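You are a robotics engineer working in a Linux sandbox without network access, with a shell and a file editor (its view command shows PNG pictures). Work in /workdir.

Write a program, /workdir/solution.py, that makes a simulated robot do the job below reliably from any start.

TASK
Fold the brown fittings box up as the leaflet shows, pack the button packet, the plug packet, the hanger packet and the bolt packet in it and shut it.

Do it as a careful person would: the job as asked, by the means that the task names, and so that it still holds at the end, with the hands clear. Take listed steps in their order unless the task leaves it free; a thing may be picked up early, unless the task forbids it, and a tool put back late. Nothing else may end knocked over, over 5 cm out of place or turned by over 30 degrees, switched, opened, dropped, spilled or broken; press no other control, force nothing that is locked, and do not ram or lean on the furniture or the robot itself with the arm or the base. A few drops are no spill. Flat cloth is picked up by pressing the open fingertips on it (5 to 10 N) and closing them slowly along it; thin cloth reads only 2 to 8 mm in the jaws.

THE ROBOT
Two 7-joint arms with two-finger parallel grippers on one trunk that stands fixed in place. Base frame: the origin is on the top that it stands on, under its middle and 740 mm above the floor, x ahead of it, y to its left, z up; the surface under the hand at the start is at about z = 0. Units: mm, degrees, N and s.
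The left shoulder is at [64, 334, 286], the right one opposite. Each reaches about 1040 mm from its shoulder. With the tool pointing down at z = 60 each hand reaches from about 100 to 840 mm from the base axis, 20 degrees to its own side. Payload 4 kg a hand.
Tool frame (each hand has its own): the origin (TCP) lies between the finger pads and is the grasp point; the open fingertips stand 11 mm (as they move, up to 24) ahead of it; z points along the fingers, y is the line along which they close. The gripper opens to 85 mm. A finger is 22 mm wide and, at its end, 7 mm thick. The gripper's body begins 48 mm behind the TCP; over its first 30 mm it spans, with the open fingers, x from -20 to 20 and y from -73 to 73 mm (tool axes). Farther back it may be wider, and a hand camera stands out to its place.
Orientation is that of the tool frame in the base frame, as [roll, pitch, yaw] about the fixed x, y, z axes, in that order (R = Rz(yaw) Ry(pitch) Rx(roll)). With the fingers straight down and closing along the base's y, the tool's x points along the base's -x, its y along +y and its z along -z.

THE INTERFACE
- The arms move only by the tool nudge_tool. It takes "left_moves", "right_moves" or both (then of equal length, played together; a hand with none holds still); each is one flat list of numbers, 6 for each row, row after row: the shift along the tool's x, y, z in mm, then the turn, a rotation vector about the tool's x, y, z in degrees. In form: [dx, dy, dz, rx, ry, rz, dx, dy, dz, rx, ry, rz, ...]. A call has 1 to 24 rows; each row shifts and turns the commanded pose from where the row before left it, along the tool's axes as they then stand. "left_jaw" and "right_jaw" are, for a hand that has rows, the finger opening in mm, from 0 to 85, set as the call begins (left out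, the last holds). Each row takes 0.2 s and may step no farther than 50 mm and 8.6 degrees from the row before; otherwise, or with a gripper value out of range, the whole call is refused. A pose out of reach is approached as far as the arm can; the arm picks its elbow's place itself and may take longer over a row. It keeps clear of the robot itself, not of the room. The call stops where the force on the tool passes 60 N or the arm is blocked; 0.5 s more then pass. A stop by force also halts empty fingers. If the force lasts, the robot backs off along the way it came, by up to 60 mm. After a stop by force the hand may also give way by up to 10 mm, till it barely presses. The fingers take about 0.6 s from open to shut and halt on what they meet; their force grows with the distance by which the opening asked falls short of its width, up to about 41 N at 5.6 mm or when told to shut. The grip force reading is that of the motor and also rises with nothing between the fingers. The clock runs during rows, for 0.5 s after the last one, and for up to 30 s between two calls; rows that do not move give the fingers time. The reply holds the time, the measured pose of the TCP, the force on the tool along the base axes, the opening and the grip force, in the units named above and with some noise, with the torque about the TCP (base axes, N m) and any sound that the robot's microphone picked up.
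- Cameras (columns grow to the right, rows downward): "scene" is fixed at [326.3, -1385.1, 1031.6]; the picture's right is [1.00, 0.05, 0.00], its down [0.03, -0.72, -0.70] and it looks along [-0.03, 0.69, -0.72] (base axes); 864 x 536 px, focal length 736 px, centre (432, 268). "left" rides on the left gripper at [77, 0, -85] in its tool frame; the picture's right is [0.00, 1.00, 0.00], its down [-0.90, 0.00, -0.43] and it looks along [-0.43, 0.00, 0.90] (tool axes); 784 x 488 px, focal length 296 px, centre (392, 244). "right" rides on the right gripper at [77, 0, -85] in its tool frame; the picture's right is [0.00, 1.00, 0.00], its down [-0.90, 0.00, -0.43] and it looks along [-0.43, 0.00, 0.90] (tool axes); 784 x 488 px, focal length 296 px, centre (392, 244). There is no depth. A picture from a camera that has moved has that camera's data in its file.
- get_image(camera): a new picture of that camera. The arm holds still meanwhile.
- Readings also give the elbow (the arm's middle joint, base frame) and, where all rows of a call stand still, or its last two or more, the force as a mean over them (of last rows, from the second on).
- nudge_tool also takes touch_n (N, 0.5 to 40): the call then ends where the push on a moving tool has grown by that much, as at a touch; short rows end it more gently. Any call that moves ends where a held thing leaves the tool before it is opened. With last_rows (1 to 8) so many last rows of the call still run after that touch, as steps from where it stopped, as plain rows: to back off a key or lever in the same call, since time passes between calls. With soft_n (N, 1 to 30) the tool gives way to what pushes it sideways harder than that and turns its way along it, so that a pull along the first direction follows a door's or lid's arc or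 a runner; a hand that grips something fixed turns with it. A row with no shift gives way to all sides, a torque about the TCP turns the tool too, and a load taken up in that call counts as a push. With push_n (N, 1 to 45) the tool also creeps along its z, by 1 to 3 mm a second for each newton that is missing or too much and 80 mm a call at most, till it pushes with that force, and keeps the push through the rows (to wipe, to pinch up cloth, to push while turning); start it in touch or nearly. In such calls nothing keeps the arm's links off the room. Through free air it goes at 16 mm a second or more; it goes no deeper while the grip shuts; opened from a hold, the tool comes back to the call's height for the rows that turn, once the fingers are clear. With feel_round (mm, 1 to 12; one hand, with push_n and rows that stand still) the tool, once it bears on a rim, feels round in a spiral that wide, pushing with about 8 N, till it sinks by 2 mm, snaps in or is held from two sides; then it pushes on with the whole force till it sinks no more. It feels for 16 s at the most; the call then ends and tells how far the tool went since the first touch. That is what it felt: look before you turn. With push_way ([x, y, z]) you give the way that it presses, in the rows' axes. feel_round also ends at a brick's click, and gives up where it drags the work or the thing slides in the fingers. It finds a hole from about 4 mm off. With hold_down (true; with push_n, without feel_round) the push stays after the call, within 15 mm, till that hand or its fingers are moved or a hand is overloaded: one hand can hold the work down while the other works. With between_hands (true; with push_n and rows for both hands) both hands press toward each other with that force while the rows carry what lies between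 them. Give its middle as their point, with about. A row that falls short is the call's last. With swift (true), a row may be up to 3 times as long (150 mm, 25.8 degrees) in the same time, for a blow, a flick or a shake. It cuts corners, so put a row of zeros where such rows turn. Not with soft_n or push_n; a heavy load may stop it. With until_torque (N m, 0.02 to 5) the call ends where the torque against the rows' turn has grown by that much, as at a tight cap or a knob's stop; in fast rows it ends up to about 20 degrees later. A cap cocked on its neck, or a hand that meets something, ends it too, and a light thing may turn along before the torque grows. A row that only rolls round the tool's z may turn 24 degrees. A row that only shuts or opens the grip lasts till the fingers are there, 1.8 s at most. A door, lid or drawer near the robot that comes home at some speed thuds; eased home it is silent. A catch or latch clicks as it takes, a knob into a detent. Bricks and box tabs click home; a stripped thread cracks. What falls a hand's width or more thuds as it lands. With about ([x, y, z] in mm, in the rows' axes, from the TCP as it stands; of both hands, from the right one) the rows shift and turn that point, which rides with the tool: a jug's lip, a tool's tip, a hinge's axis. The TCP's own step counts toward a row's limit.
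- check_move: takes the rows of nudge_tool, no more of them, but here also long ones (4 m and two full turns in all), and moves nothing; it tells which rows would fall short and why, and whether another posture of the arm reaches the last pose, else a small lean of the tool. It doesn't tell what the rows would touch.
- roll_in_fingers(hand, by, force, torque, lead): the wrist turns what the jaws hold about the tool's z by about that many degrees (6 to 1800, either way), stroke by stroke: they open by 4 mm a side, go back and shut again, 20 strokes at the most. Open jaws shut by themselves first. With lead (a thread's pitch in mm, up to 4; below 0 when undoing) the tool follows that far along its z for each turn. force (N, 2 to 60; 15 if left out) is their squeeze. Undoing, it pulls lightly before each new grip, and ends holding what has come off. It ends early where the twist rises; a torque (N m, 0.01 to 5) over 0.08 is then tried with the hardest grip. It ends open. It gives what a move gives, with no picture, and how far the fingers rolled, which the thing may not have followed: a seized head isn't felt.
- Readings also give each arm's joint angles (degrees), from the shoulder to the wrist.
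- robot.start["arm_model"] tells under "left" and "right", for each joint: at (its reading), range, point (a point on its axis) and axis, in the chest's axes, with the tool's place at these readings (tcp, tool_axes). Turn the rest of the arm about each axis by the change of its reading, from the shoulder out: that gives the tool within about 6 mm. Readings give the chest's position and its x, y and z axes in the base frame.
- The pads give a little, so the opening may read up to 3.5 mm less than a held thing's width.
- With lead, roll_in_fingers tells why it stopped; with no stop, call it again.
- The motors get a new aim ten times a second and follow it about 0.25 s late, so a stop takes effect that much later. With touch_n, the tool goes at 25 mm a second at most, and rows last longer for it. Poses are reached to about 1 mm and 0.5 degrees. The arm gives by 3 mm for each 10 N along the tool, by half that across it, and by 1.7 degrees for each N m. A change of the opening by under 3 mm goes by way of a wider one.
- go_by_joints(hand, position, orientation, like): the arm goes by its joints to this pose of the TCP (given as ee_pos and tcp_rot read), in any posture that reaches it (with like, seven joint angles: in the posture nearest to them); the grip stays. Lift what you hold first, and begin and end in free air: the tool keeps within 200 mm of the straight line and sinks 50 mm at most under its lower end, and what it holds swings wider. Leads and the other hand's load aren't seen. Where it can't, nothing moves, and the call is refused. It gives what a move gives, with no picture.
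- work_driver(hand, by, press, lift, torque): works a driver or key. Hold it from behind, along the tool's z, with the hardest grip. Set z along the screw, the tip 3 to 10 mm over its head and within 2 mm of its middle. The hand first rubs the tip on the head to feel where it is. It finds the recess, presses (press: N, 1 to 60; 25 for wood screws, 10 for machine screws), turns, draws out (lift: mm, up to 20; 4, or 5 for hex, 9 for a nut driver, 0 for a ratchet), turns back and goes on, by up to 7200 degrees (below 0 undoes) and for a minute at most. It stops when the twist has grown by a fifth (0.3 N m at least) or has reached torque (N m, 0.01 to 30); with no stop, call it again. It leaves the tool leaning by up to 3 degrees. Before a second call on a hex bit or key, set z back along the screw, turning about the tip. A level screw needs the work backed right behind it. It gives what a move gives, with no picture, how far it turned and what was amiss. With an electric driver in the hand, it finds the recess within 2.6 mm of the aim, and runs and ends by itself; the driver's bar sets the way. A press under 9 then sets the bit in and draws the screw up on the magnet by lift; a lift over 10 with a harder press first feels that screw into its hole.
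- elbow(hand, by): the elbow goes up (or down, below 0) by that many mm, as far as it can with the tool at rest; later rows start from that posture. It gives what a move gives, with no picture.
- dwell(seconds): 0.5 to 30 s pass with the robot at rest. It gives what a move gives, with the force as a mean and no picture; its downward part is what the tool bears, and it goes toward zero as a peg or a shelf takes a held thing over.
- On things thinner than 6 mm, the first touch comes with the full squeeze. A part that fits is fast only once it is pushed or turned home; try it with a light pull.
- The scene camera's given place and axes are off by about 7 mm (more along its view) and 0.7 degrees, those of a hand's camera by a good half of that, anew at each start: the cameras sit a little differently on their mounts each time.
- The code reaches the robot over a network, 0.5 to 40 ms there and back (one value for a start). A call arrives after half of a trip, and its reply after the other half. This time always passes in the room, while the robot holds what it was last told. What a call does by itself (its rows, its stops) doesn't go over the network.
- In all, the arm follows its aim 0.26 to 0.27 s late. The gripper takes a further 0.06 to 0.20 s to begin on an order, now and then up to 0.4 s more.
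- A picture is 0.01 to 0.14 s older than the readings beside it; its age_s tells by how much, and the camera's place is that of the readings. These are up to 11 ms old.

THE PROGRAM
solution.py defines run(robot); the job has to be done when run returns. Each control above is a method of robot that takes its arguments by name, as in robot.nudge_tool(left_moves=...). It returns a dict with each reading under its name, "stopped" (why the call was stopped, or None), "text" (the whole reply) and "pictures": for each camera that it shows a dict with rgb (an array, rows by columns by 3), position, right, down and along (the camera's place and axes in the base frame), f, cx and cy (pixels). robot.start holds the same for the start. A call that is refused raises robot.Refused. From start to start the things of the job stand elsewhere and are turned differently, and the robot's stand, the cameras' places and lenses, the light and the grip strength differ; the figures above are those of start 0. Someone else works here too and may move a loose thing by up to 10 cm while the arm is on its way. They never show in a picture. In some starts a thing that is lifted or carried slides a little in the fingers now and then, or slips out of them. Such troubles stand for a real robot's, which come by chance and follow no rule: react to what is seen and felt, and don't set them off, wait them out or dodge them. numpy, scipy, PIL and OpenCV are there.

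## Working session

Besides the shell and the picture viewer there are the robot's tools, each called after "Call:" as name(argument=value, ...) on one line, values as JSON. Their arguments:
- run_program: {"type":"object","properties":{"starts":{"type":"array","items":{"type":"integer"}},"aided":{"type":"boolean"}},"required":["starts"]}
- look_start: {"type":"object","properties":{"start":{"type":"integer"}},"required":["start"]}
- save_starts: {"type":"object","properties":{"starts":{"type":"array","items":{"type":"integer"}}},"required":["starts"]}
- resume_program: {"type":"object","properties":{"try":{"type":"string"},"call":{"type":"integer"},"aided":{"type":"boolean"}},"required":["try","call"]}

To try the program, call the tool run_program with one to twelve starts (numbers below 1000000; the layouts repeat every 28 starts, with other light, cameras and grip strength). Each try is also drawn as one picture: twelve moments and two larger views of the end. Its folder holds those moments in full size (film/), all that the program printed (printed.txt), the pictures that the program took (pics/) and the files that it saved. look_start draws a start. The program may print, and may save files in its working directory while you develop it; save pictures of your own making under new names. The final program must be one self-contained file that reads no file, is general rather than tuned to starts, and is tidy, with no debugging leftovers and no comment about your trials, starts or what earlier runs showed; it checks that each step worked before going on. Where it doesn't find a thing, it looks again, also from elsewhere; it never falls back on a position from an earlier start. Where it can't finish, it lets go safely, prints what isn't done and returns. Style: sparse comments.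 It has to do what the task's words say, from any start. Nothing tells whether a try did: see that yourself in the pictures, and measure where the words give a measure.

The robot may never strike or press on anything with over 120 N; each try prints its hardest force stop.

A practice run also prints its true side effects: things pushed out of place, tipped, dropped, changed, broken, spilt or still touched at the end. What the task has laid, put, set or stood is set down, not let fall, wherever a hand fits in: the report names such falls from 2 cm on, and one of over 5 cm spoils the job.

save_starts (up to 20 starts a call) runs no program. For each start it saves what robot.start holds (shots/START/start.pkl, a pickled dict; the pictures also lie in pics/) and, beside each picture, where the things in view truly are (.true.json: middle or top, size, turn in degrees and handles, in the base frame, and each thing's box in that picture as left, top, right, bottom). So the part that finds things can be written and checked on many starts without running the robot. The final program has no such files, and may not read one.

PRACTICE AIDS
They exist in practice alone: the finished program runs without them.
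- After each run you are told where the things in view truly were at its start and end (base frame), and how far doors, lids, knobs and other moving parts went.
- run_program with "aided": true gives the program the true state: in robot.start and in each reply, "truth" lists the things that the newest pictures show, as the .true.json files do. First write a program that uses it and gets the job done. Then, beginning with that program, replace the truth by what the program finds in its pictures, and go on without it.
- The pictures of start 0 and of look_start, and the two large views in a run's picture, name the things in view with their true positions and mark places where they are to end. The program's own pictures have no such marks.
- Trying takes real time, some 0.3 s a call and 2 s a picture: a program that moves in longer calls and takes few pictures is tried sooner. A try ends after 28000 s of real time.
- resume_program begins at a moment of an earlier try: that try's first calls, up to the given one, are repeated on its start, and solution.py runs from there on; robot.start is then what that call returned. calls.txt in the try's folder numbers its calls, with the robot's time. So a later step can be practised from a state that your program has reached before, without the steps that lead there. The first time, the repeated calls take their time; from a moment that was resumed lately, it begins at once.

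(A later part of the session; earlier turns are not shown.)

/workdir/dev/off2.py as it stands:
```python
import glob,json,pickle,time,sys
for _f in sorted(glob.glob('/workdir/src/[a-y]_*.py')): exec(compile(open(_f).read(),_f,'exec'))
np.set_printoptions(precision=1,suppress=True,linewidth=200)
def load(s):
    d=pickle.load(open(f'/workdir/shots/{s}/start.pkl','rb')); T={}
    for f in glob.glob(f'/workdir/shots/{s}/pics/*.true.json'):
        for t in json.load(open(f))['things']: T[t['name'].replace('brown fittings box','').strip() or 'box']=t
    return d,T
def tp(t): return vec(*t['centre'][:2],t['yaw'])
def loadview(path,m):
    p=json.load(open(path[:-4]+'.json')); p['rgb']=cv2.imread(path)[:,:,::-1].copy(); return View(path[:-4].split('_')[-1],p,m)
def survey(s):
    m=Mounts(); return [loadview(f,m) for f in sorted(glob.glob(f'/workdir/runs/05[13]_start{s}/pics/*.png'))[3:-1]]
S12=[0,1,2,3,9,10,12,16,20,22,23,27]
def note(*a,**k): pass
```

```bash
cd /workdir && cat src/d_arms.py && cat src/b_box.py && cat dev/tail.py && cat build && cat dev/ed.py
```

```text
# ---------------------------------------------------------------- moving

ENOUGH = 20


class Room:
    """The fixed things: the table (its y toward the wall), the walls, the leaflet and the robot's trunk."""
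    CORNER, VOXEL = vec(-1000, -1400, 0), 15

    def __init__(self, table, leaflet):
        self.table, self.leaflet = table, leaflet
        layer = np.moveaxis(np.mgrid[:150, :188, :1], 0, -1) * self.VOXEL + self.CORNER
        solid = TRUNK + [(shoulder * (1, 1, 0), shoulder + Z * UPPER_ARM, 67) for shoulder in SHOULDER.values()]
        self.field = np.dstack([np.minimum(self.furniture_gap(layer + Z * z), self.trunk_gap(layer + Z * z, solid))
                                for z in range(0, 900, self.VOXEL)])

    @staticmethod
    def local(place, points):
        x, y = points[..., 0] - place[0], points[..., 1] - place[1]
        return x * cos(place[2]) + y * sin(place[2]), y * cos(place[2]) - x * sin(place[2])

    @staticmethod
    def trunk_gap(points, parts=TRUNK):
        return np.min([segment_distance(points, a, b) - radius for a, b, radius in parts], 0) - 4

    def on_table(self, points):
        x, y = self.local(self.table, points)
        return np.minimum(TABLE_SIZE[0] / 2 - np.abs(x), TABLE_SIZE[1] / 2 - np.abs(y))

    def furniture_gap(self, points):
        x, y = self.local(self.leaflet, points)
        z = points[..., 2]
        side = np.abs(x) - 210
        profile = np.maximum(np.maximum(y - 96, z - 265), z * sin(30) - (y + 96) * cos(30))
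        leaflet = np.where((side > 0) & (profile > 0), np.hypot(side, profile), np.maximum(side, profile))
        x, y = self.local(self.table, points)
        return np.min([leaflet - 12, TABLE_SIZE[1] / 2 - 10 - y, TABLE_SIZE[0] / 2 + 260 - np.abs(x)], 0)

    def clearing(self, points):
        """How far points are, seen from above, from the table's edge and from what stands on it."""
        flat = points * (1, 1, 0)
        return np.min([self.on_table(flat), self.trunk_gap(flat), self.furniture_gap(flat)], 0)

    def gap(self, posture):
        voxels = np.moveaxis((posture.centres - self.CORNER) / self.VOXEL, -1, 0)
        hand = ndimage.map_coordinates(self.field, voxels, order=1, mode="nearest") - posture.radii
        centres, radii = posture.limb_spheres()
        limbs = np.minimum(self.furniture_gap(centres), self.trunk_gap(centres, TRUNK[-1:])) - radii
        return np.minimum(hand.min(-1), limbs.min(-1))

    def margin(self, hand, frames, poses, jaw):
        """For each frame, the least room to spare at any of the poses given in it; below 0 there is none."""
        margin = np.full(len(frames), 99.0)
        for tip in apply(np.array(poses), hand_spheres(jaw)[:2, :3]).reshape(-1, 3):
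            if (frames[:, 2] @ (*tip, 1) < 20).any():
                margin = np.minimum(margin, self.on_table(apply(frames, tip)[:, 0]) - 12)
        for measure, T in product((Posture.range_margin, self.gap), poses):
            alive = margin > 0
            if alive.any():
                margin[alive] = np.minimum(margin[alive], measure(Posture(hand, frames[alive] @ T, jaw)))
        return margin


class Rig:
    """The link to the robot."""

    def __init__(self, robot):
        self.robot, self.reply, self.clicks, self.mounts = robot, robot.start, 0, Mounts()

    def call(self, control, **arguments):
        try:
            self.reply = getattr(self.robot, control)(**arguments)
        except self.robot.Refused as refusal:
            raise Refused(f"the robot refused a move: {refusal}") from refusal
        self.clicks += str(self.reply.get("heard")).count("click")

    def look(self, *cameras):
        return [View(camera, self.robot.get_image(camera=camera)["pictures"][camera], self.mounts)
                for camera in cameras]

    def play(self, paths, **options):
        """Takes each arm along its path, a pose to a row. Tells whether a touch ended it."""
        first, restarts = 0, 0
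        while first < max(map(len, paths.values())):
            arguments = {}
            for arm, path in paths.items():
                arguments.update(arm.order(path[first:first + 24]))
            self.call("nudge_tool", **arguments, **options)
            stopped = self.reply["stopped"] or next((key for key in self.reply if "out of reach" in key), None)
            if not stopped:
                first += 24
                continue
            for arm in paths:
                arm.aim = arm.measured()
            if "as much as was asked" in stopped:
                return True
            restarts += 1
            if "left the tool" not in stopped or restarts > 5 or any(arm.width() < 1 for arm in paths):
                raise Failed(stopped)
            first += int(stopped.split("row ")[1].split()[0]) - 1 if "in row" in stopped else 24
        return False


class Arm:
    """One arm. Poses and forces are in self.frame, except for aim and measured."""

    def __init__(self, rig, hand):
        self.rig, self.hand, self.frame = rig, hand, np.eye(4)
        self.aim, self.jaw, self.ordered_jaw = self.measured(), 85, 85
        self.idle, self.push_way, self.random = np.zeros(3), None, np.random.default_rng(0)

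    def reading(self, name):
        return np.array(self.rig.reply[f"{self.hand}_{name}"], float)

    def measured(self):
        axes = Rotation.from_euler("xyz", self.reading("tcp_rot"), degrees=True).as_matrix()
        return pose(self.reading("ee_pos"), axes)

    def here(self):
        return inv(self.frame) @ self.measured()

    def posture(self):
        return Posture(self.hand, self.measured(), np.clip(self.width(), 0, 85))

    def width(self):
        return float(self.reading("gripper_width"))

    def height(self):
        return self.reading("ee_pos")[2]

    def loaded(self):
        return self.width() > self.jaw + 15

    def force(self):
        return (self.reading("contact_force") - self.idle) @ self.frame[:3, :3]

    def order(self, path):
        rows = []
        for T in path:
            shift, rotation = np.round(difference(self.aim, T), 1)
            self.aim = stepped(self.aim, shift, rotation)
            rows += shift.tolist() + rotation.tolist()
        arguments = {f"{self.hand}_moves": rows}
        if self.jaw != self.ordered_jaw:
            arguments[f"{self.hand}_jaw"] = self.ordered_jaw = float(self.jaw)
        return arguments

    def move(self, *poses, step=30, swing=7, rest=0, jaw=None, **options):
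        self.jaw = self.jaw if jaw is None else jaw
        path = [self.aim]
        for T in poses:
            start = path[-1]
            shift, rotation = difference(start, self.frame @ T)
            count = max(1, int(np.ceil(max(norm(shift) / step, norm(rotation) / swing))))
            path += [stepped(start, shift * k / count, rotation * k / count) for k in range(1, count + 1)]
        return self.rig.play({self: path[1:] + path[-1:] * rest}, **options)

    def grip(self, jaw):
        if jaw != self.jaw:
            self.move(rest=1, jaw=jaw)

    def settle(self, jaw):
        """Sets the opening and zeroes the force, in free air."""
        self.move(rest=3, jaw=jaw)
        self.idle = self.reading("contact_force")

    def dwell(self, seconds):
        self.rig.call("dwell", seconds=seconds)

    def lower(self, T):
        if self.move(T, touch_n=6):
            raise Failed(f"something was in the {self.hand} hand's way")

    def land(self, T):
        """Goes down till it touches near T. Gives the height above T."""
        self.lower(raised(T, 7))
        if not self.move(raised(T, -8), step=3, touch_n=3):
            raise Failed(f"the {self.hand} hand met nothing to bear on")
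        return self.here()[2, 3] - T[2, 3]

    def raise_elbow(self):
        sunk = self.posture().elbow[2] - self.reading("elbow")[2]
        if sunk > 5:
            self.rig.call("elbow", hand=self.hand, by=float(sunk + 20))
            note("  elbow", sunk, self.reading("joint angles"))

    def jump(self, T):
        """Goes by the joints to a pose in the base frame."""
        angles = Rotation.from_matrix(T[:3, :3]).as_euler("xyz", degrees=True)
        self.rig.call("go_by_joints", hand=self.hand, position=T[:3, 3].tolist(), orientation=angles.tolist(),
                      like=Posture(self.hand, T).joints.tolist())
        self.aim = T
        if self.rig.reply["stopped"]:
            self.aim = self.measured()
            raise Failed(self.rig.reply["stopped"])

    def routes(self, T, gap):
        """Lists of poses by which the joints can take the tool to T, given a posture's clearance."""
        start, goal = self.reading("joint angles"), Posture(self.hand, T).joints
        jaw = np.clip(self.width(), 0, 85)
        needed = np.minimum(gap(Posture(self.hand, forward(self.hand, vec(start, goal)), jaw)) - 3, ENOUGH)
        share = np.linspace(0, 1, 25)

        def clear(a, b, first, last):
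            joints = a[..., None, :] + (b - a)[..., None, :] * share[:, None]
            poses = forward(self.hand, joints.reshape(-1, 7))
            spots = poses[:, :3, 3].reshape(-1, len(share), 3)
            near, far = spots[:, :1], spots[:, -1:]
            least = np.minimum(first + norm(spots - near, axis=2) / 20, last + norm(spots - far, axis=2) / 20)
            good = gap(Posture(self.hand, poses, jaw)).reshape(least.shape) > np.minimum(least, ENOUGH)
            good &= segment_distance(spots, near, far + 0.01) < 185
            return (good & (spots[..., 2] > np.minimum(near, far)[..., 2] - 40)).all(1)

        def shortcuts(trail, first):
            if len(trail) == 1:
                return []
            last = vec(*[ENOUGH] * (len(trail) - 2), needed[1])[:, None]
            k = 1 + max(np.flatnonzero(clear(trail[0], trail[1:], first, last)), default=0)
            return [trail[k], *shortcuts(trail[k:], ENOUGH)]

        if clear(start, goal, *needed)[0]:
            yield [T]
        trees, random = [[[start]], [[goal]]], self.random
        for _ in range(30):
            nodes = np.array([trail[-1] for trail in min(trees, key=len)])
            joints = np.vstack([random.choice(nodes, 90), start + (goal - start) * random.random((60, 1))])
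            joints += random.normal(0, random.uniform(5, 45, (150, 1)), (150, 7)) * (0.7, 0.7, 0, 1, 1, 1, 1.5)
            vias = Posture(self.hand, forward(self.hand, joints), jaw)
            joints = vias.joints[(vias.range_margin() > 5) & (gap(vias) > ENOUGH)]
            reached = [{}, {}]
            for tree, found, least in zip(trees, reached, needed):
                nodes = np.array([trail[-1] for trail in tree])
                nearest = norm(joints[:, None] - nodes, axis=2).argmin(1)
                first = np.where(nearest, ENOUGH, least)[:, None]
                for k in np.flatnonzero(clear(nodes[nearest], joints, first, ENOUGH)):
                    found[k] = tree[nearest[k]] + [joints[k]]
                tree += found.values()
            trails = [np.array(reached[0][k] + reached[1][k][-2::-1]) for k in reached[0] if k in reached[1]]
            if trails:
                trail = min((vec(start, *shortcuts(trail, needed[0])) for trail in trails[:12]),
                            key=lambda trail: norm(np.diff(trail, axis=0), axis=1).sum())
                yield [*forward(self.hand, trail[1:])[:-1], T]


# ---------------------------------------------------------------- the things of the job

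Panel = namedtuple("Panel", "parent hinge out corners")
Packet = namedtuple("Packet", "size hues")

CARD = 3.0
SIDE_X, END_Y, LID_X, LID_END, RIM = 86.5, 81.6, 81.7, 287.6, 56.0
TABLE_SIZE = (1300, 720)
PACKETS = {"button": Packet((66, 40, 20), (255, 325)), "plug": Packet((64, 42, 18), (41, 66)),
           "hanger": Packet((70, 40, 18), (95, 175)), "bolt": Packet((62, 36, 18), (195, 240))}
SIDES = [("side", sx) for sx in (1, -1)]
EARS = [("ear", sx, sy) for sy in (-1, 1) for sx in (1, -1)]
WINGS = [("wing", sx) for sx in (1, -1)]
PACKING = [("pack", hand) for hand in HANDS]
PHASES = [SIDES, EARS, ["front"], ["inner"], WINGS + ["flap"], ["back"], PACKING, ["lid"]]


def cut_blank():
    def whole(half):
        return half + [(-x, y) for x, y in half[::-1]]

    panels = {"base": Panel(None, (0, 0), Y, rectangle(-SIDE_X, SIDE_X, -END_Y, END_Y)),
              "front": Panel("base", (0, -END_Y), -Y, rectangle(-88, 88, -134.6, -END_Y)),
              "top": Panel("front", (0, -134.6), -Y, rectangle(-84.5, 84.5, -141.5, -134.6)),
              "inner": Panel("top", (0, -141.5), -Y, whole([(84.5, -141.5), (81, -193), (67, -193), (64, -196),
                                                            (32, -196), (29, -193)])),
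              "back": Panel("base", (0, END_Y), Y, rectangle(-88, 88, END_Y, 134.9)),
              "lid": Panel("back", (0, 134.9), Y, rectangle(-83, 83, 134.9, LID_END)),
              "flap": Panel("lid", (0, LID_END), Y, whole([(77, LID_END), (66, 333.1)]))}
    ear = vec((90, 78.2), (138, 78.2), (138, 118), (128.2, 138.4), (90, 138.4))
    wing = vec((LID_X, 141), (92, 145), (104, 153), (116.5, 169.5), (127, 190), (127, 264), (LID_X, 282))
    for sx in (1, -1):
        panels["side", sx] = Panel("base", (sx * SIDE_X, 0), sx * X, rectangle(sx * SIDE_X, sx * 139.8, -78.2, 78.2))
        panels["wing", sx] = Panel("lid", (sx * LID_X, 0), sx * X, wing * (sx, 1))
        for sy in (1, -1):
            panels["ear", sx, sy] = Panel(("side", sx), (0, sy * 78.2), sy * Y, ear * (sx, sy))
    return panels


PANELS = cut_blank()


def crease_ranges(done):
    """Least and greatest angle of each crease, once the steps in done are done."""
    ranges = {name: (0, 0) for name in PANELS}
    for names, span in ((SIDES, (66, 92)), (EARS, (62, 98)), (WINGS, (76, 100)), (["flap"], (54, 84))):
        ranges.update({name: span for name in names if name in done})
    if "front" in done:
        ranges["front"] = (10, 32)
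    if "inner" in done:
        ranges.update({name: (90, 90) for name in SIDES + EARS[:2] + ["front", "top", "inner"]})
    if "back" in done:
        ranges["back"] = (4, 24)
    if "lid crease" in done:
        ranges["lid"] = (0, 55)
    if "lid" in done:
        ranges.update({name: (90, 90) for name in PANELS if name != "base"})
    return ranges


def panel_poses(angles):
    poses = {None: np.eye(4)}
    for name, panel in PANELS.items():
        poses[name] = poses[panel.parent] @ turn(np.cross(panel.out, Z), angles[name], vec(*panel.hinge, CARD / 2))
    return poses


def points_on(name, poses):
    points = outline(PANELS[name].corners, 8)[0]
    return apply(poses[name], np.vstack([points * k + points.mean(0) * (1 - k) for k in (0.3, 0.55, 0.8)]))


def sprung_lids():
    """Points on the lid and its flap where they stand if the box springs open."""
    for back, lid in ((10, 45), (45, 50), (75, 56), (88, 68)):
        poses = panel_poses(dict.fromkeys(PANELS, 0) | {"back": back, "lid": lid, "flap": 66})
        yield from (points_on(name, poses) for name in ("lid", "flap"))


class Shape:
    """The card at one stage of the job, in the box frame."""

    def __init__(self, done):
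        ranges = crease_ranges(done)
        extremes = [panel_poses({name: span[i if name in EARS else j] for name, span in ranges.items()})
                    for i, j in product((0, 1), repeat=2)]
        self.poses = panel_poses({name: np.mean(span) for name, span in ranges.items()})
        self.faces, edges, directions, cloud = [], [], [], []
        for name, panel in PANELS.items():
            firm = all(np.allclose(self.poses[name], poses[name]) for poses in extremes)
            points, outward = outline(panel.corners, 6)
            for poses in extremes[:1 if firm else 4]:
                self.faces += [apply(poses[name], at_height(panel.corners, z)) for z in (0, CARD)]
                cloud.append(apply(poses[name], points + Z * CARD / 2))
            if firm:
                T = self.poses[name]
                edges.append(np.stack([apply(T, points), apply(T, points + Z * CARD)], 1))
                directions.append(np.stack([outward, np.cross(Z, outward)], 1) @ T[:3, :3].T)
        self.edges, self.directions, cloud = np.vstack(edges), np.vstack(directions), np.vstack(cloud)
        standing = cloud[cloud[:, 2] > 6]
        self.tree = cKDTree(np.vstack([standing, -Z * 1000]))
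        self.shadow, self.standing = hull(cloud), hull(standing)

    def gap(self, centres, radii):
        return (self.tree.query(centres, distance_upper_bound=90)[0] - radii).min(-1) - CARD / 2

    def flat_outline(self):
        """Points and normals along the free edges of what still lies flat."""
        flat = [panel.corners for name, panel in PANELS.items() if self.poses[name][2, 2] > 0.9]
        points, normals = (np.vstack(part) for part in zip(*(outline(corners, 8) for corners in flat)))
        free = [all(cv2.pointPolygonTest(np.float32(corners), tuple(q[:2]), False) < 0 for corners in flat)
                for q in points + normals * 8]
        return points[free], normals[free]


def hull(points):
    """Points on the table along the convex outline of these."""
    if len(points) == 0:
        return points
    corners = cv2.approxPolyDP(cv2.convexHull(np.float32(points[:, :2])), 3, True)[:, 0]
    return np.vstack([at_height(corners, 0), outline(corners, 30)[0]])


@cache
def shape_after(done):
    return Shape(done)




# ======== development only
import pickle as _pk, time as _time, traceback as _tb, os as _os
np.set_printoptions(precision=1, suppress=True, linewidth=250)
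_log = open('log.txt', 'w'); _rec = open('rec.bin', 'wb'); _S = dict(job=None, calls=0, truth={}, pics=0)
def _things(r):
    t = r.get('truth') or []
    return {x['name'].replace('brown fittings box', '').strip() or 'box': x for x in (t['things'] if isinstance(t, dict) else t)}
def _trueplace(T):
    b = T['box']; ys = [wrap(atan(T[n]['axis'][1], T[n]['axis'][0]) - sg - b['yaw']) for n, sg in (('front wall', 180), ('back wall', 0), ('left side', 90), ('right side', -90)) if n in T]
    return vec(*b['centre'][:2], b['yaw'] + (np.mean(ys) / 2 if ys else 0))
def _f(v):
    if isinstance(v, (float, np.floating)): return '%.2f' % v if abs(v) < 3 else '%.1f' % v
    if isinstance(v, np.ndarray): return '[' + ' '.join('%.0f' % a if abs(a) > 9.9 else '%.1f' % a for a in v.ravel()) + ']'
    if isinstance(v, (tuple, list)): return '(' + ' '.join(map(_f, v)) + ')'
    return str(v)
def note(*a, arm=None, fit=None, job=None, views=None, trace=False):
    if job: _S['job'] = job
    job = _S['job']; T = _S['truth']; out = [_f(v) for v in a]; g = lambda v: ' '.join('%.0f' % x for x in v)
    if arm:
        H = arm.here(); out += ['| tip', g(H[:3, 3] + H[:3, 2] * 24), 'e', g((arm.measured() - arm.aim)[:3, 3] @ arm.frame[:3, :3]), 'F', g(arm.force()), 'w', str(arm.width())]
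        now = {''.join(w[0] for w in n.split()): round(t['now']) for n, t in sorted(T.items()) if 'now' in t}; old = _S.setdefault('ang', {})
        out += [f'{k}={v}' for k, v in now.items() if abs(v - old.get(k, 0)) > 1]; old.update({k: v for k, v in now.items() if abs(v - old.get(k, 0)) > 1})
        if 'box' in T: out += ['box', _f(place_of(inv(arm.frame) @ planar(_trueplace(T))))] + (['tilt%.0f' % T['box']['tilt']] if T['box']['tilt'] > 1 else [])
    if fit:
        out += ['doubt %.2f share %.2f' % (fit.doubt, fit.share), 'pic%d' % _S['pics']]
        if 'box' in T: out += ['ERR', _f(place_of(inv(planar(_trueplace(T))) @ planar(fit.place)))]
    if a[0] == '==' or trace: out += ['call', str(_S['calls']), 't', str(job.rig.reply['time']), 'cpu %.0f' % _time.process_time()]
    if a[0] == '==':
        m = job.rig.mounts
        _pk.dump(dict(done=job.done, packets={k: tuple(v) for k, v in job.packets.items()}, room=(job.room.table, job.room.leaflet), place=job.place, mounts=m.__dict__, clicks=job.rig.clicks, grid=(job.planner.corner,), arms={h: (x.aim, x.jaw) for h, x in job.arms.items()}), open('state%d.pkl' % _S['calls'], 'wb'))
    if fit: _S.setdefault('fits', []).append((_S['pics'], job.done, job.place, tuple(fit[:3]), _trueplace(T) if 'box' in T else None)); _pk.dump(_S['fits'], open('fits.pkl', 'wb'))
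    if trace: out += [' < '.join(f'{f.name}' for f in _tb.extract_tb(a[1].__traceback__)[::-1][:4])]
    print(*out, file=_log, flush=True)
    if trace:
        _S['fails'] = _S.get('fails', 0) + 1
        if _S['fails'] >= MAXFAIL: raise SystemExit
    if a[0] == '==' and UNTIL in job.done: raise SystemExit
class _Spy:
    def __init__(s, r): s._r = r; s.start = r.start; s.Refused = r.Refused; _S['truth'] = _things(r.start)
    def __getattr__(s, n):
        def f(**k):
            try: r = getattr(s._r, n)(**k)
            except s._r.Refused as e: print('REFUSED', n, str(e)[:200], file=_log, flush=True); raise
            _S['calls'] += 1; _S['pics'] += n == 'get_image'; _S['truth'] = _things(r)
            if n != 'get_image': _rec.write(_pk.dumps((_S['calls'], n, k, {q: r[q] for q in r if q.startswith(('left_', 'right_', 'time', 'stopped'))}))); _rec.flush()
            if r.get('heard'): print('HEARD', r['heard'], file=_log, flush=True)
            if r.get('stopped') and 'was asked' not in r['stopped'] and 'left the tool' not in r['stopped']: print('STOP', _S['calls'], r['stopped'][:90], _f(np.array(r['left_joint angles'])), _f(np.array(r['right_joint angles'])), _f(np.array(r['left_contact_force'])), _f(np.array(r['right_contact_force'])), file=_log, flush=True)
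            for key in r:
                if 'out of reach' in key: print('SHORT', _S['calls'], r[key], file=_log, flush=True)
            return r
        return f
_run = run
def run(robot):
    if STATE:
        st = _pk.loads(STATE)
        def survey(job):
            job.done, job.place, job.room = st['done'], st['place'], Room(*st['room']); job.packets = {k: Sighting(*v) for k, v in st['packets'].items()}
            job.rig.mounts.__dict__.update(st['mounts']); job.rig.clicks = st['clicks']
            for h, (aim, jaw) in st['arms'].items(): x = job.arms[h]; x.aim, x.jaw, x.ordered_jaw = aim, jaw, jaw
            job.planner = Planner(job.room, *st['grid'])
        Job.survey = survey; _S['calls'] = CALL0
    try: _run(_Spy(robot))
    except SystemExit: pass
    except Exception: print(_tb.format_exc(), file=_log, flush=True)
    print('END t', _S['job'].rig.reply['time'], 'cpu %.0f' % _time.process_time(), file=_log, flush=True)
#!/usr/bin/env python3
# build [final] [until=name] [fails=n] [state=RUN:CALL]
import sys,glob,re
a=dict((x.split('=')+[1])[:2] for x in sys.argv[1:])
s=''.join(open(f).read() for f in sorted(glob.glob('/workdir/src/[a-y]_*.py')))
if 'final' in a: s=''.join(l for l in s.splitlines(True) if not l.lstrip().startswith('note('))
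else:
    st,c=None,0
    if 'state' in a:
        r,c=a['state'].split(':'); st=open(glob.glob(f'/workdir/runs/{r}/state{c}.pkl')[0],'rb').read()
    s+=f"\n\nUNTIL={a.get('until')!r}; MAXFAIL={a.get('fails',4)}; CALL0={c}; STATE={st!r}\n"+open('/workdir/dev/tail.py').read()
compile(s,'s','exec'); open('/workdir/solution.py','w').write(s); print(len(s.splitlines()),'lines')
def ed(name,*pairs):
    import glob
    p=glob.glob(f'/workdir/src/{name}_*.py')[0]; s=open(p).read()
    for a,b in zip(pairs[::2],pairs[1::2]):
        if isinstance(a,tuple):
            i=s.index(a[0]); j=s.index(a[1],i+1) if a[1] else len(s); s=s[:i]+b+s[j:]
        else:
            assert s.count(a)==1,(s.count(a),a); s=s.replace(a,b)
    open(p,'w').write(s)
```

```bash
cd /workdir && cat src/c_vision.py && cat dev/flat.py && cat dev/fake.py
```

```text
# ---------------------------------------------------------------- seeing

CAMERAS = HANDS + ("scene",)
# How dark the leaflet's print is, in cells of 21 mm.
LEAFLET_PRINT = """
34445333454354311111 11113211123111221111 12211245112431133441 39973265532464275321 12464111211112111111
21111311112111221221 14211342011135100540 25532354311354014840 11332113322574025620 21111111111132111100
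13741115963000476300 39996179999200699400 25752169995000699400 11211111431111355301
"""


def sample(image, pixels):
    flat = np.float32(pixels).reshape(-1, 2) - 0.5
    rows = np.resize(flat, (-(-len(flat) // 2048), 2048, 2))
    values = cv2.remap(image, rows, None, cv2.INTER_LINEAR, borderMode=cv2.BORDER_CONSTANT)
    return values.reshape((-1,) + image.shape[2:])[:len(flat)].reshape(pixels.shape[:-1] + image.shape[2:])


class Mounts:
    """Each camera's offset from its given place, learnt from looking at the card, and its white."""

    def __init__(self):
        self.offsets = np.zeros((3, 6))
        spread = np.repeat([4, 0.4, 4, 0.4, 10, 0.7], 3)
        self.certainty = np.diag(spread ** -2.0)
        self.white = {camera: np.ones(3) for camera in CAMERAS}


class View:
    def __init__(self, camera, picture, mounts):
        self.camera, self.mounts, self.rgb = camera, mounts, np.float32(picture["rgb"])
        axes = np.column_stack([picture[key] for key in ("right", "down", "along")])
        self.given = pose(picture["position"], Rotation.from_matrix(axes).as_matrix())
        self.focal, self.centre = picture["f"], vec(picture["cx"], picture["cy"])
        bright = cv2.blur(self.rgb.max(2), (5, 5))
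        black = cv2.morphologyEx(np.uint8(bright < 0.27 * np.percentile(bright, 90)), cv2.MORPH_OPEN, np.ones((9, 9)))
        self.lit = np.float32(cv2.erode(1 - black, np.ones((9, 9)), borderValue=0))

    def frame(self, change=0):
        offset = self.mounts.offsets[CAMERAS.index(self.camera)] + change
        return stepped(self.given, offset[:3], offset[3:])

    def project(self, points, change=0):
        frame = self.frame(change)
        local = (points - frame[:3, 3]) @ frame[:3, :3]
        return np.clip(self.centre + self.focal * local[..., :2] / np.maximum(local[..., 2:], 1), -2e4, 2e4)

    def scale(self, points):
        """Pixels per mm."""
        return self.focal / np.maximum((points - self.given[:3, 3]) @ self.given[:3, 2], 20)

    def on_plane(self, pixel, z):
        frame = self.frame()
        ray = frame[:3, :3] @ vec(*(pixel - self.centre), self.focal)
        return frame[:3, 3] + ray * (z - frame[2, 3]) / min(ray[2], -1)

    def hsv(self):
        return cv2.cvtColor(cv2.GaussianBlur(np.float32(self.rgb / self.mounts.white[self.camera]), (0, 0), 0.7),
                            cv2.COLOR_RGB2HSV)


def brownness(rgb):
    return np.log((rgb[..., 0] + 6) / (rgb[..., 2] + 6))


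def paleness(rgb):
    return 0.5 * np.log(rgb[..., 2] + 6) - brownness(rgb)


def match_outline(views, feature, points, normals, yaws, allowed=None):
    """The place where an outline on the table best agrees with the edges that all views show there."""
    cell = 7
    ground = np.stack(np.meshgrid(np.arange(-700, 1200, cell), np.arange(-1200, 1200, cell), 0.0, indexing="ij"), -1)
    ground = ground[:, :, 0]
    slope, weight = np.zeros((2,) + ground.shape[:2], np.float32), 0.7
    for view in views:
        pixels = view.project(ground)
        seen = cv2.erode(np.uint8(sample(view.lit, pixels) > 0.99), np.ones((3, 3)))
        gradient = np.array(np.gradient(sample(cv2.GaussianBlur(feature(view.rgb), (0, 0), 1.2), pixels)))
        slope += seen * gradient / np.maximum(norm(gradient, axis=0), 0.15)
        weight = weight + seen
    slope = [cv2.GaussianBlur(np.float32(part / weight), (0, 0), 0.9) for part in slope]
    mask = 1 if allowed is None else allowed(ground)
    half, best = int(norm(points, axis=1).max() / cell) + 2, (0, None)
    for yaw in yaws:
        index = tuple(np.round(apply(turn(Z, yaw), points)[:, :2] / cell).astype(int).T + half)
        score = 0
        for part, inward in zip(slope, -apply(turn(Z, yaw), normals).T):
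            kernel = np.zeros((2 * half + 1,) * 2, np.float32)
            np.add.at(kernel, index, inward / len(points))
            score = score + cv2.filter2D(part, -1, kernel, borderType=cv2.BORDER_CONSTANT) * mask
        peak = np.unravel_index(score.argmax(), score.shape)
        if score[peak] > best[0]:
            best = score[peak], vec(*ground[peak][:2], yaw)
    return best


def find_table(views):
    half = vec(*TABLE_SIZE) / 2
    points, normals = outline(rectangle(-half[0], half[0], -half[1], half[1]), 10)
    return match_outline(views, paleness, points, normals, np.arange(0, 180, 1.0),
                         lambda ground: norm(ground, axis=-1) < half[0])


def find_card(views, shape, room):
    return match_outline(views, brownness, *shape.flat_outline(), np.arange(-180, 180, 2.0),
                         lambda ground: room.on_table(ground) > 0)


def find_leaflet(views, table):
    """Place of the leaflet, which stands along a long edge of the table and faces the other one."""
    dark = np.array([[int(digit) for digit in row] for row in LEAFLET_PRINT.split()], float)
    dark = (dark - dark.mean()).ravel()
    across, up = (part.ravel() for part in np.meshgrid(np.linspace(-199.5, 199.5, 20), np.linspace(287, 14, 14)))
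    board = np.column_stack([across, up * sin(30) - 96, up * cos(30)])

    def best_of(places, smooth):
        total = np.zeros(len(places))
        points = apply(planar(places), board)
        for view in views:
            eye = apply(inv(planar(places)), view.given[:3, 3])[:, 0] - board.mean(0)
            facing = np.flatnonzero(unit(eye) @ vec(0, -cos(30), sin(30)) > 0.25)
            if len(facing) == 0:
                continue
            blur = np.clip(smooth * np.median(view.focal / norm(eye[facing], axis=1)), 1, 14)
            shade = -np.log(view.rgb[..., 2] + 15)
            shade = cv2.GaussianBlur(shade, (0, 0), blur) - cv2.blur(shade, (int(blur * 60 / smooth),) * 2)
            pixels = view.project(points[facing])
            values = sample(np.clip(shade, -0.5, 0.5) * view.lit, pixels)
            total[facing] += np.maximum(values @ dark / norm(dark) / (norm(values, axis=1) + 0.3), 0) ** 2
        return total.max(), places[total.argmax()]

    found = []
    for flip in (0, 180):
        T = planar(table + (0, 0, flip))
        coarse = [best_of(np.array([place_of(T @ planar(place)) for place in
                                    product(range(x, x + 240, 16), range(-20, 300, 16), range(-24, 25, 6))]), 11)
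                  for x in range(-480, 480, 240)]
        place = max(coarse, key=lambda match: match[0])[1]
        around = np.array(list(product(range(-16, 17, 4), range(-16, 17, 4), range(-6, 7))))
        found.append(best_of(place + around, 7) + (place_of(T),))
    return max(found, key=lambda match: match[0])


def covered(view, shape, box):
    cover = np.zeros(view.rgb.shape[:2], np.uint8)
    for face in shape.faces:
        cv2.fillPoly(cover, [np.int32((view.project(apply(box, face)) - 0.5) * 8)], 1, shift=3)
    return cover


def shows_card(views, points, shape, box):
    """Whether card is seen at these points of the box frame, where the shape has none."""
    brown = []
    for view in views:
        pixels = view.project(apply(box, points))
        cover = cv2.dilate(covered(view, shape, box), np.ones((5, 5)))
        pixels = pixels[(sample(cover, pixels) == 0) & (sample(view.lit, pixels) > 0.99)]
        if len(pixels) > 0.15 * len(points):
            brown.append(np.mean(brownness(sample(view.rgb, pixels) / view.mounts.white[view.camera]) > 0.3))
    return min(brown, default=0) > 0.7


def silhouette(view, shape, box):
    """Card edge points that the view shows against the background, with outward picture directions."""
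    cover = covered(view, shape, box)
    both = apply(box, shape.edges)
    pixels = view.project(both)
    out, along = (view.project(both[:, 0] + shape.directions[:, k] @ box[:3, :3].T) - pixels[:, 0] for k in (0, 1))
    normals = unit(along[:, ::-1] * (1, -1))
    normals *= np.sign(dot(normals, out))[:, None]
    outer = (np.arange(len(both)), dot(pixels, normals[:, None]).argmax(1))
    points, pixels = both[outer], pixels[outer]
    reach = np.maximum(9 * view.scale(points), 5)[:, None] * vec(0, 0.5, 1) + 2
    beyond = pixels[:, None] + normals[:, None] * reach[..., None]
    keep = (sample(cover, beyond).max(1) == 0) & (sample(view.lit, pixels) > 0.99)
    return points[keep], normals[keep]


def measure_edges(view, points, normals, search):
    """Pixels where brown card ends, up to search mm from the given points, and which of them were found."""
    pixels, reach = view.project(points), np.clip(search * view.scale(points), 2.5, 40)
    steps = np.arange(-int(reach.max()) - 7, int(reach.max()) + 8)
    lines = pixels[:, None] + normals[:, None] * steps[:, None]
    sideways = normals[:, None, ::-1] * (1, -1)
    rgb = sum(sample(view.rgb, lines + sideways * k) for k in (-2, -1, 0, 1, 2)) / 5
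    brown = brownness(rgb)
    fall = -ndimage.gaussian_filter1d(brown, 1.3, order=1)
    usable = (ndimage.minimum_filter1d(sample(view.lit, lines), 7) > 0.99) & (np.abs(steps) <= reach[:, None])
    usable &= fall >= ndimage.maximum_filter1d(fall, 3)
    usable &= np.roll(rgb[..., 2], -4, 1) > 0.9 * np.roll(rgb[..., 2], 4, 1)
    usable &= np.roll(brown, 3, 1) - np.roll(brown, -4, 1) > 0.22
    score = usable * fall * (1 - 0.4 * np.abs(steps) / reach[:, None])
    rows, peak = np.arange(len(points)), np.clip(score.argmax(1), 1, len(steps) - 2)
    before, at, after = (fall[rows, peak + k] for k in (-1, 0, 1))
    offset = steps[peak] + np.clip(0.5 * (after - before) / np.maximum(2 * at - before - after, 1e-6), -1, 1)
    return pixels + normals * (offset[:, None] + 0.2), score.max(1) > 0.03


Fit = namedtuple("Fit", "place doubt share offsets certainty")


def fit_card(views, shape, place, searches):
    """Fits the box's place and the cameras' mounts to the card's edges. Doubt is in mm."""
    mounts, place = views[0].mounts, vec(*place)
    known = mounts.offsets.copy()
    prior = np.diag([1e-3] * 3 + [0] * 18)
    prior[3:, 3:] = mounts.certainty
    for search in searches:
        rows, errors, widths, expected = [np.zeros((0, 21))], [np.zeros(0)], [np.zeros(0)], 0
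        for view in views:
            points, normals = silhouette(view, shape, planar(place))
            if len(points) == 0:
                continue
            pixels, found = measure_edges(view, points, normals, search)
            expected += len(points)
            points, normals, here = points[found], normals[found], view.project(points[found])
            row, first = np.zeros((len(points), 21)), 3 + 6 * CAMERAS.index(view.camera)
            for k, step in enumerate(np.eye(3) * 0.1):
                moved = apply(planar(place + step) @ inv(planar(place)), points)
                row[:, k] = dot(view.project(moved) - here, normals) / 0.1
            for k, step in enumerate(np.eye(6) * 0.1):
                row[:, first + k] = dot(view.project(points, step) - here, normals) / 0.1
            noise = np.hypot(1.0, 1.5 * view.scale(points))
            rows.append(row / noise[:, None])
            errors.append(dot(pixels[found] - here, normals) / noise)
            widths.append(np.maximum(search * view.scale(points), 2.5) / noise)
        rows, errors, widths = (np.concatenate(part) for part in (rows, errors, widths))
        pull, change = prior @ np.r_[0, 0, 0, (known - mounts.offsets).ravel()], np.zeros(21)
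        for narrow in (1, 0.6, 0.4, 0.3, 0.2, 0.2):
            weights = (1 + ((errors - rows @ change) / np.maximum(narrow * widths, 1)) ** 2) ** -2
            normal = rows.T @ (rows * weights[:, None]) + prior
            change = np.linalg.solve(normal, rows.T @ (errors * weights) + pull)
        place += change[:3]
        mounts.offsets = mounts.offsets + change[3:].reshape(3, 6)
    spread = inv(normal)
    doubt = np.sqrt(spread[0, 0] + spread[1, 1] + 10 * spread[2, 2])
    offsets, mounts.offsets = mounts.offsets, known
    return Fit(place, doubt, weights.sum() / max(expected, 1), offsets, inv(spread[3:, 3:]))


Sighting = namedtuple("Sighting", "error place size")


def block(size, floor):
    return np.array(list(product((-0.5, 0.5), (-0.5, 0.5), (0, 1)))) * size + Z * floor


def find_packet(view, name, room, floor=0):
    """Best fit of the packet, lying or on an edge, to a patch of its colour. The error is in mm."""
    (length, width, height), (low, high) = PACKETS[name]
    hue, saturation, value = np.moveaxis(view.hsv(), 2, 0)
    strong = 0.55 if low < 60 else 0.3
    tinted = (hue > low) & (hue < high) & (saturation * value > 14)
    weak = cv2.morphologyEx(np.uint8(tinted & (saturation > 0.65 * strong)), cv2.MORPH_CLOSE, np.ones((5, 5)))
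    labels = ndimage.label(weak, np.ones((3, 3)))[0]
    counts = np.bincount(labels[tinted & (saturation > strong)], minlength=1)
    patches = [np.argwhere(labels == k)[:, ::-1] + 0.5 for k in np.argsort(-counts)[:6] if k and counts[k] > 12]
    spots = [view.on_plane(patch.mean(0), floor + height * 0.8) for patch in patches]
    ways = np.column_stack([cos(np.arange(0, 360, 15)), sin(np.arange(0, 360, 15))])
    best = Sighting(np.inf, None, None)
    for spot in spots:
        if room.on_table(spot) < -15:
            continue
        patch = np.vstack([other for other, near in zip(patches, spots) if norm(near - spot) < 45])
        extent, scale = (patch @ ways.T).max(0) + 0.4, view.scale(spot)
        slide = ways @ (view.project(spot + vec(X, Y)) - view.project(spot)).T
        for size, handicap in (((length, width, height), 0), ((length, height, width), 1.0)):
            places = np.column_stack([np.tile(spot[:2], (120, 1)), np.arange(0, 180, 1.5)])
            for _ in range(3):
                misfit = extent - (view.project(apply(planar(places), block(size, floor))) @ ways.T).max(1)
                places[:, :2] += misfit @ np.linalg.pinv(slide).T
            errors = (np.sqrt((misfit ** 2).mean(1)) + 0.5) / scale + handicap
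            if errors.min() < best.error:
                best = Sighting(errors.min(), places[errors.argmin()], size)
    return best


def table_white(views, room):
    """The table's colour in these views of one camera, scaled to a mean of one."""
    spots = apply(planar(room.table), at_height(list(product(range(-620, 621, 20), range(-330, 331, 20))), 0))
    rgb = np.vstack([sample(view.rgb * view.lit[..., None], view.project(spots)) for view in views])
    rgb = rgb[rgb.min(1) > 40]
    if len(rgb) < 30:
        return np.ones(3)
    rgb = rgb[rgb[:, 2] >= np.percentile(rgb[:, 2], 45)]
    return np.median(rgb / rgb.mean(1, keepdims=True), 0)


exec(open('/workdir/dev/off2.py').read())
import re,os
def br(view,points,shape,box):
    pixels = view.project(apply(box, points))
    cover = cv2.dilate(covered(view, shape, box), np.ones((5, 5)))
    pixels = pixels[(sample(cover, pixels) == 0) & (sample(view.lit, pixels) > 0.99)]
    return (len(pixels)/len(points), np.mean(brownness(sample(view.rgb, pixels) / view.mounts.white[view.camera]) > 0.3) if len(pixels) else -1)
R={}
for d in sorted(sum((glob.glob(f'/workdir/runs/{r}*') for r in sys.argv[1:]),[])):
    L=open(d+'/log.txt').read().splitlines(); pics=sorted(glob.glob(d+'/pics/*.png'),key=lambda f:int(os.path.basename(f).split('_')[0]))
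    for i,l in enumerate(L):
        m=re.match(r'== \(?(side|wing|flap) ?(-?\d)?\)? call (\d+)',l)
        if not m: continue
        nxt=next((x for x in L[i+1:] if x.startswith(('==','FAILED','END'))),'')
        if not nxt.startswith('=='): continue
        name=(m[1],int(m[2])) if m[2] else m[1]; c=int(m[3]); st=pickle.load(open(f'{d}/state{c}.pkl','rb')); mo=Mounts(); mo.__dict__.update(st['mounts'])
        n=int(re.search(r'pic(\d+)',next(x for x in L[i+1:] if x.startswith('check_box')))[1]); P=pics[3:][n-2:n+5]; V=[loadview(f,mo) for f in P[2:]]
        sh=shape_after(st['done']); place=fit_card(V[:3],sh,st['place'],(12,6)).place
        r=[br(v,points_on(name,sh.poses),shape_after(st['done']|{name}),planar(place)) for v in V]
        if os.environ.get('V'): print(d[-8:],name,[f[-13:-4] for f in P[2:]],place-st['place'],np.round(np.array(r)*100).ravel())
        R.setdefault(m[1],[]).append(np.array(r))
for k,r in R.items():
    r=np.array(r); print(k,len(r))
    for j,n in enumerate(('work','hold','scene','work after','scene after')):
        ok=r[:,j,0]>.15; print('  ',n,'seen',ok.sum(),'brown',np.round(np.sort(r[ok,j,1])[[0,1,2,3,ok.sum()//2,-4,-3,-2,-1]]*100) if ok.sum()>4 else '')
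# kinematic dry run of the job logic: fake.py S..   (env DRAW=1 -> pics/v.png, PRE=code)
exec(open('/workdir/dev/off2.py').read())
import os,traceback
def short(n): return 'pa' if n in PACKING else n[:2] if isinstance(n,str) else n[0][0]+''.join('+' if k>0 else '-' for k in n[1:])
OUT=[]; TR=[]; rng=np.random.default_rng(int(os.environ.get('SEED',0)))
def note(*a,job=None,**k):
    if a[0]=='==':
        if isinstance(a[1],tuple) and isinstance(a[1][1],np.ndarray): t=a[1][1]; OUT.append(f"[{(a[1][0] or 'drag')[0]}>{t[0]:.0f},{t[1]:.0f},{wrap(t[2]):.0f}]")
        else:
            m,c=best_options(job.room,a[1],planar([job.place]),0); OUT.append(f"{short(a[1])}{c[0][0][0].upper() if c[0] else 'X'}{m[0]:.0f}"); TR.append(('box',job.done,job.place))
    if a[0]=='park': OUT.append(f"P({a[1][:2]} {a[2][0]} {a[4][0]:.0f},{a[4][1]:.0f} {a[5]:.0f}{'*'*a[6]})"); TR.append(('park',J.packets[a[1]].place,a[4]))
    if a[0]=='barred': OUT.append('BARRED')
    if a[0]=='FAILED':
        OUT.append(f"!!{a[1]} ({'<'.join(f.name for f in traceback.extract_tb(a[1].__traceback__)[::-1][:5])})!!")
        if sum(o.startswith('!!') for o in OUT)>1: raise SystemExit
class Bot: start={'stopped':None,'pictures':{}}; Refused=KeyError
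def _init(s,rig,hand): s.rig,s.hand,s.frame=rig,hand,np.eye(4); s.jaw=s.ordered_jaw=85; s.idle=np.zeros(3); s.push_way=None; s.random=np.random.default_rng(0); s.w=0; s.aim=pointing(SHOULDER[hand]*(1,1,0)+vec(235,-120,420))
Arm.__init__=_init; Arm.measured=lambda s:s.aim; Arm.width=lambda s:max(s.jaw,s.w)
Arm.reading=lambda s,n:Posture(s.hand,s.aim).joints if n=='joint angles' else Posture(s.hand,s.aim).elbow if n=='elbow' else np.zeros(3)
Rig.call=lambda s,c,**k:CNT.append(c); Rig.look=lambda s,*c:[]
Arm.land=lambda s,T,**k:(s.move(T),0)[1]
for c in (Fold,Ear,LiftFront,RollFront,LiftBack): c.perform=lambda s,arm:arm.move(s.poses[-1 if isinstance(s,(RollFront,LiftBack)) else 0])
Shut.perform=lambda s,arm,o,h:arm.move(s.poses[4])
for c in (Press,Pinch): c.perform=lambda s,arm:arm.move(s.poses[1],jaw=0)
Press.drag=lambda s,arm,shift:arm.move(pose(shift)@s.poses[0])
Pinch.check=lambda *a:None
_p=print
def print(*a,**k): str(a[0]).startswith("Trying") or _p(*a,**k)
shows_card=lambda *a:False
LiftBack.lift=lambda s,arm,o:s.perform(arm); Job.check_folded=lambda *a:None
Job.check_box=lambda s,*c:[]
def _fb(s,v):
    s.place=s.place+rng.normal(0,1,3)
Job.find_box=_fb; Job.find_packet=lambda *a,**k:None; Job.in_box=lambda s,n:True; Job.check_packed=lambda s:None
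_sp=Job.shift_packet
def sp(s,name,arm,grasp,*a,**k):
    arm.w=grasp.width
    try: _sp(s,name,arm,grasp,*a,**k)
    finally: arm.w=0
Job.shift_packet=sp
exec(os.environ.get('PRE',''))
ims=[]
for s in map(int,sys.argv[1:]):
    d,T=load(s); t=time.time(); OUT.clear(); TR.clear(); CNT=[]
    def survey(j):
        j.room=Room(*(p+rng.normal(0,1,3)*(2,2,.3) for p in pickle.load(open(f'/workdir/dev/room{s}.pkl','rb')))); j.place=tp(T['box'])
        j.packets={n:Sighting(1,tp(T[n+' packet']),PACKETS[n].size) for n in PACKETS if n+' packet' in T}; j.planner=Planner(j.room,j.place); TR.extend(('pk',p.place) for p in j.packets.values())
    Job.survey=survey; J=Job(Bot())
    try: J.finish()
    except SystemExit: pass
    print(s,tp(T['box']),' '.join(OUT),f'| jumps {CNT.count("go_by_joints")} {time.time()-t:.0f}s',flush=True)
    im=np.full((300,470,3),90,np.uint8); W=inv(planar(J.room.table)); px=lambda P:np.int32(apply(W,P)[:,:2]*(1,-1)/3+(235,135))
    poly=lambda place,c,col,f=0:(cv2.fillPoly(im,[px(apply(planar(place),at_height(c,0)))],col) if f else cv2.polylines(im,[px(apply(planar(place),at_height(c,0)))],True,col))
    poly(J.room.table,rectangle(-650,650,-360,360),(235,)*3,1); poly(J.room.leaflet,rectangle(-210,210,-96,96),(150,200,200),1)
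    for k,e in enumerate([('box',frozenset(),tp(T['box']))]+TR):
        if e[0]=='box':
            col=(0,0,0) if k==0 else (255-17*len(e[1]),80,17*len(e[1])); poly(e[2],cv2.convexHull(np.float32(shape_after(e[1]).shadow[:,:2]))[:,0],col); poly(e[2],PANELS['base'].corners,col)
        if e[0]=='pk': poly(e[1],rectangle(-33,33,-20,20),(0,160,0),1)
        if e[0]=='park': poly(e[2],rectangle(-33,33,-20,20),(0,160,255),1); cv2.line(im,*map(tuple,px(np.array(e[1:])*(1,1,0)).tolist()),(0,160,255))
    for c in ((60,330,0),(60,-330,0),(0,0,0)): cv2.circle(im,tuple(px(vec(*c))[0].tolist()),16,(60,60,60),-1)
    cv2.putText(im,str(s),(3,295),0,.6,(255,255,255),2); cv2.putText(im,'L',tuple((px(vec(60,330,0))[0]+(-5,5)).tolist()),0,.5,(255,255,255),1); cv2.imwrite(f'/tmp/fk{s}.png',im)
    for f in vars(Planner).values(): getattr(f,'cache_clear',lambda:0)()
```

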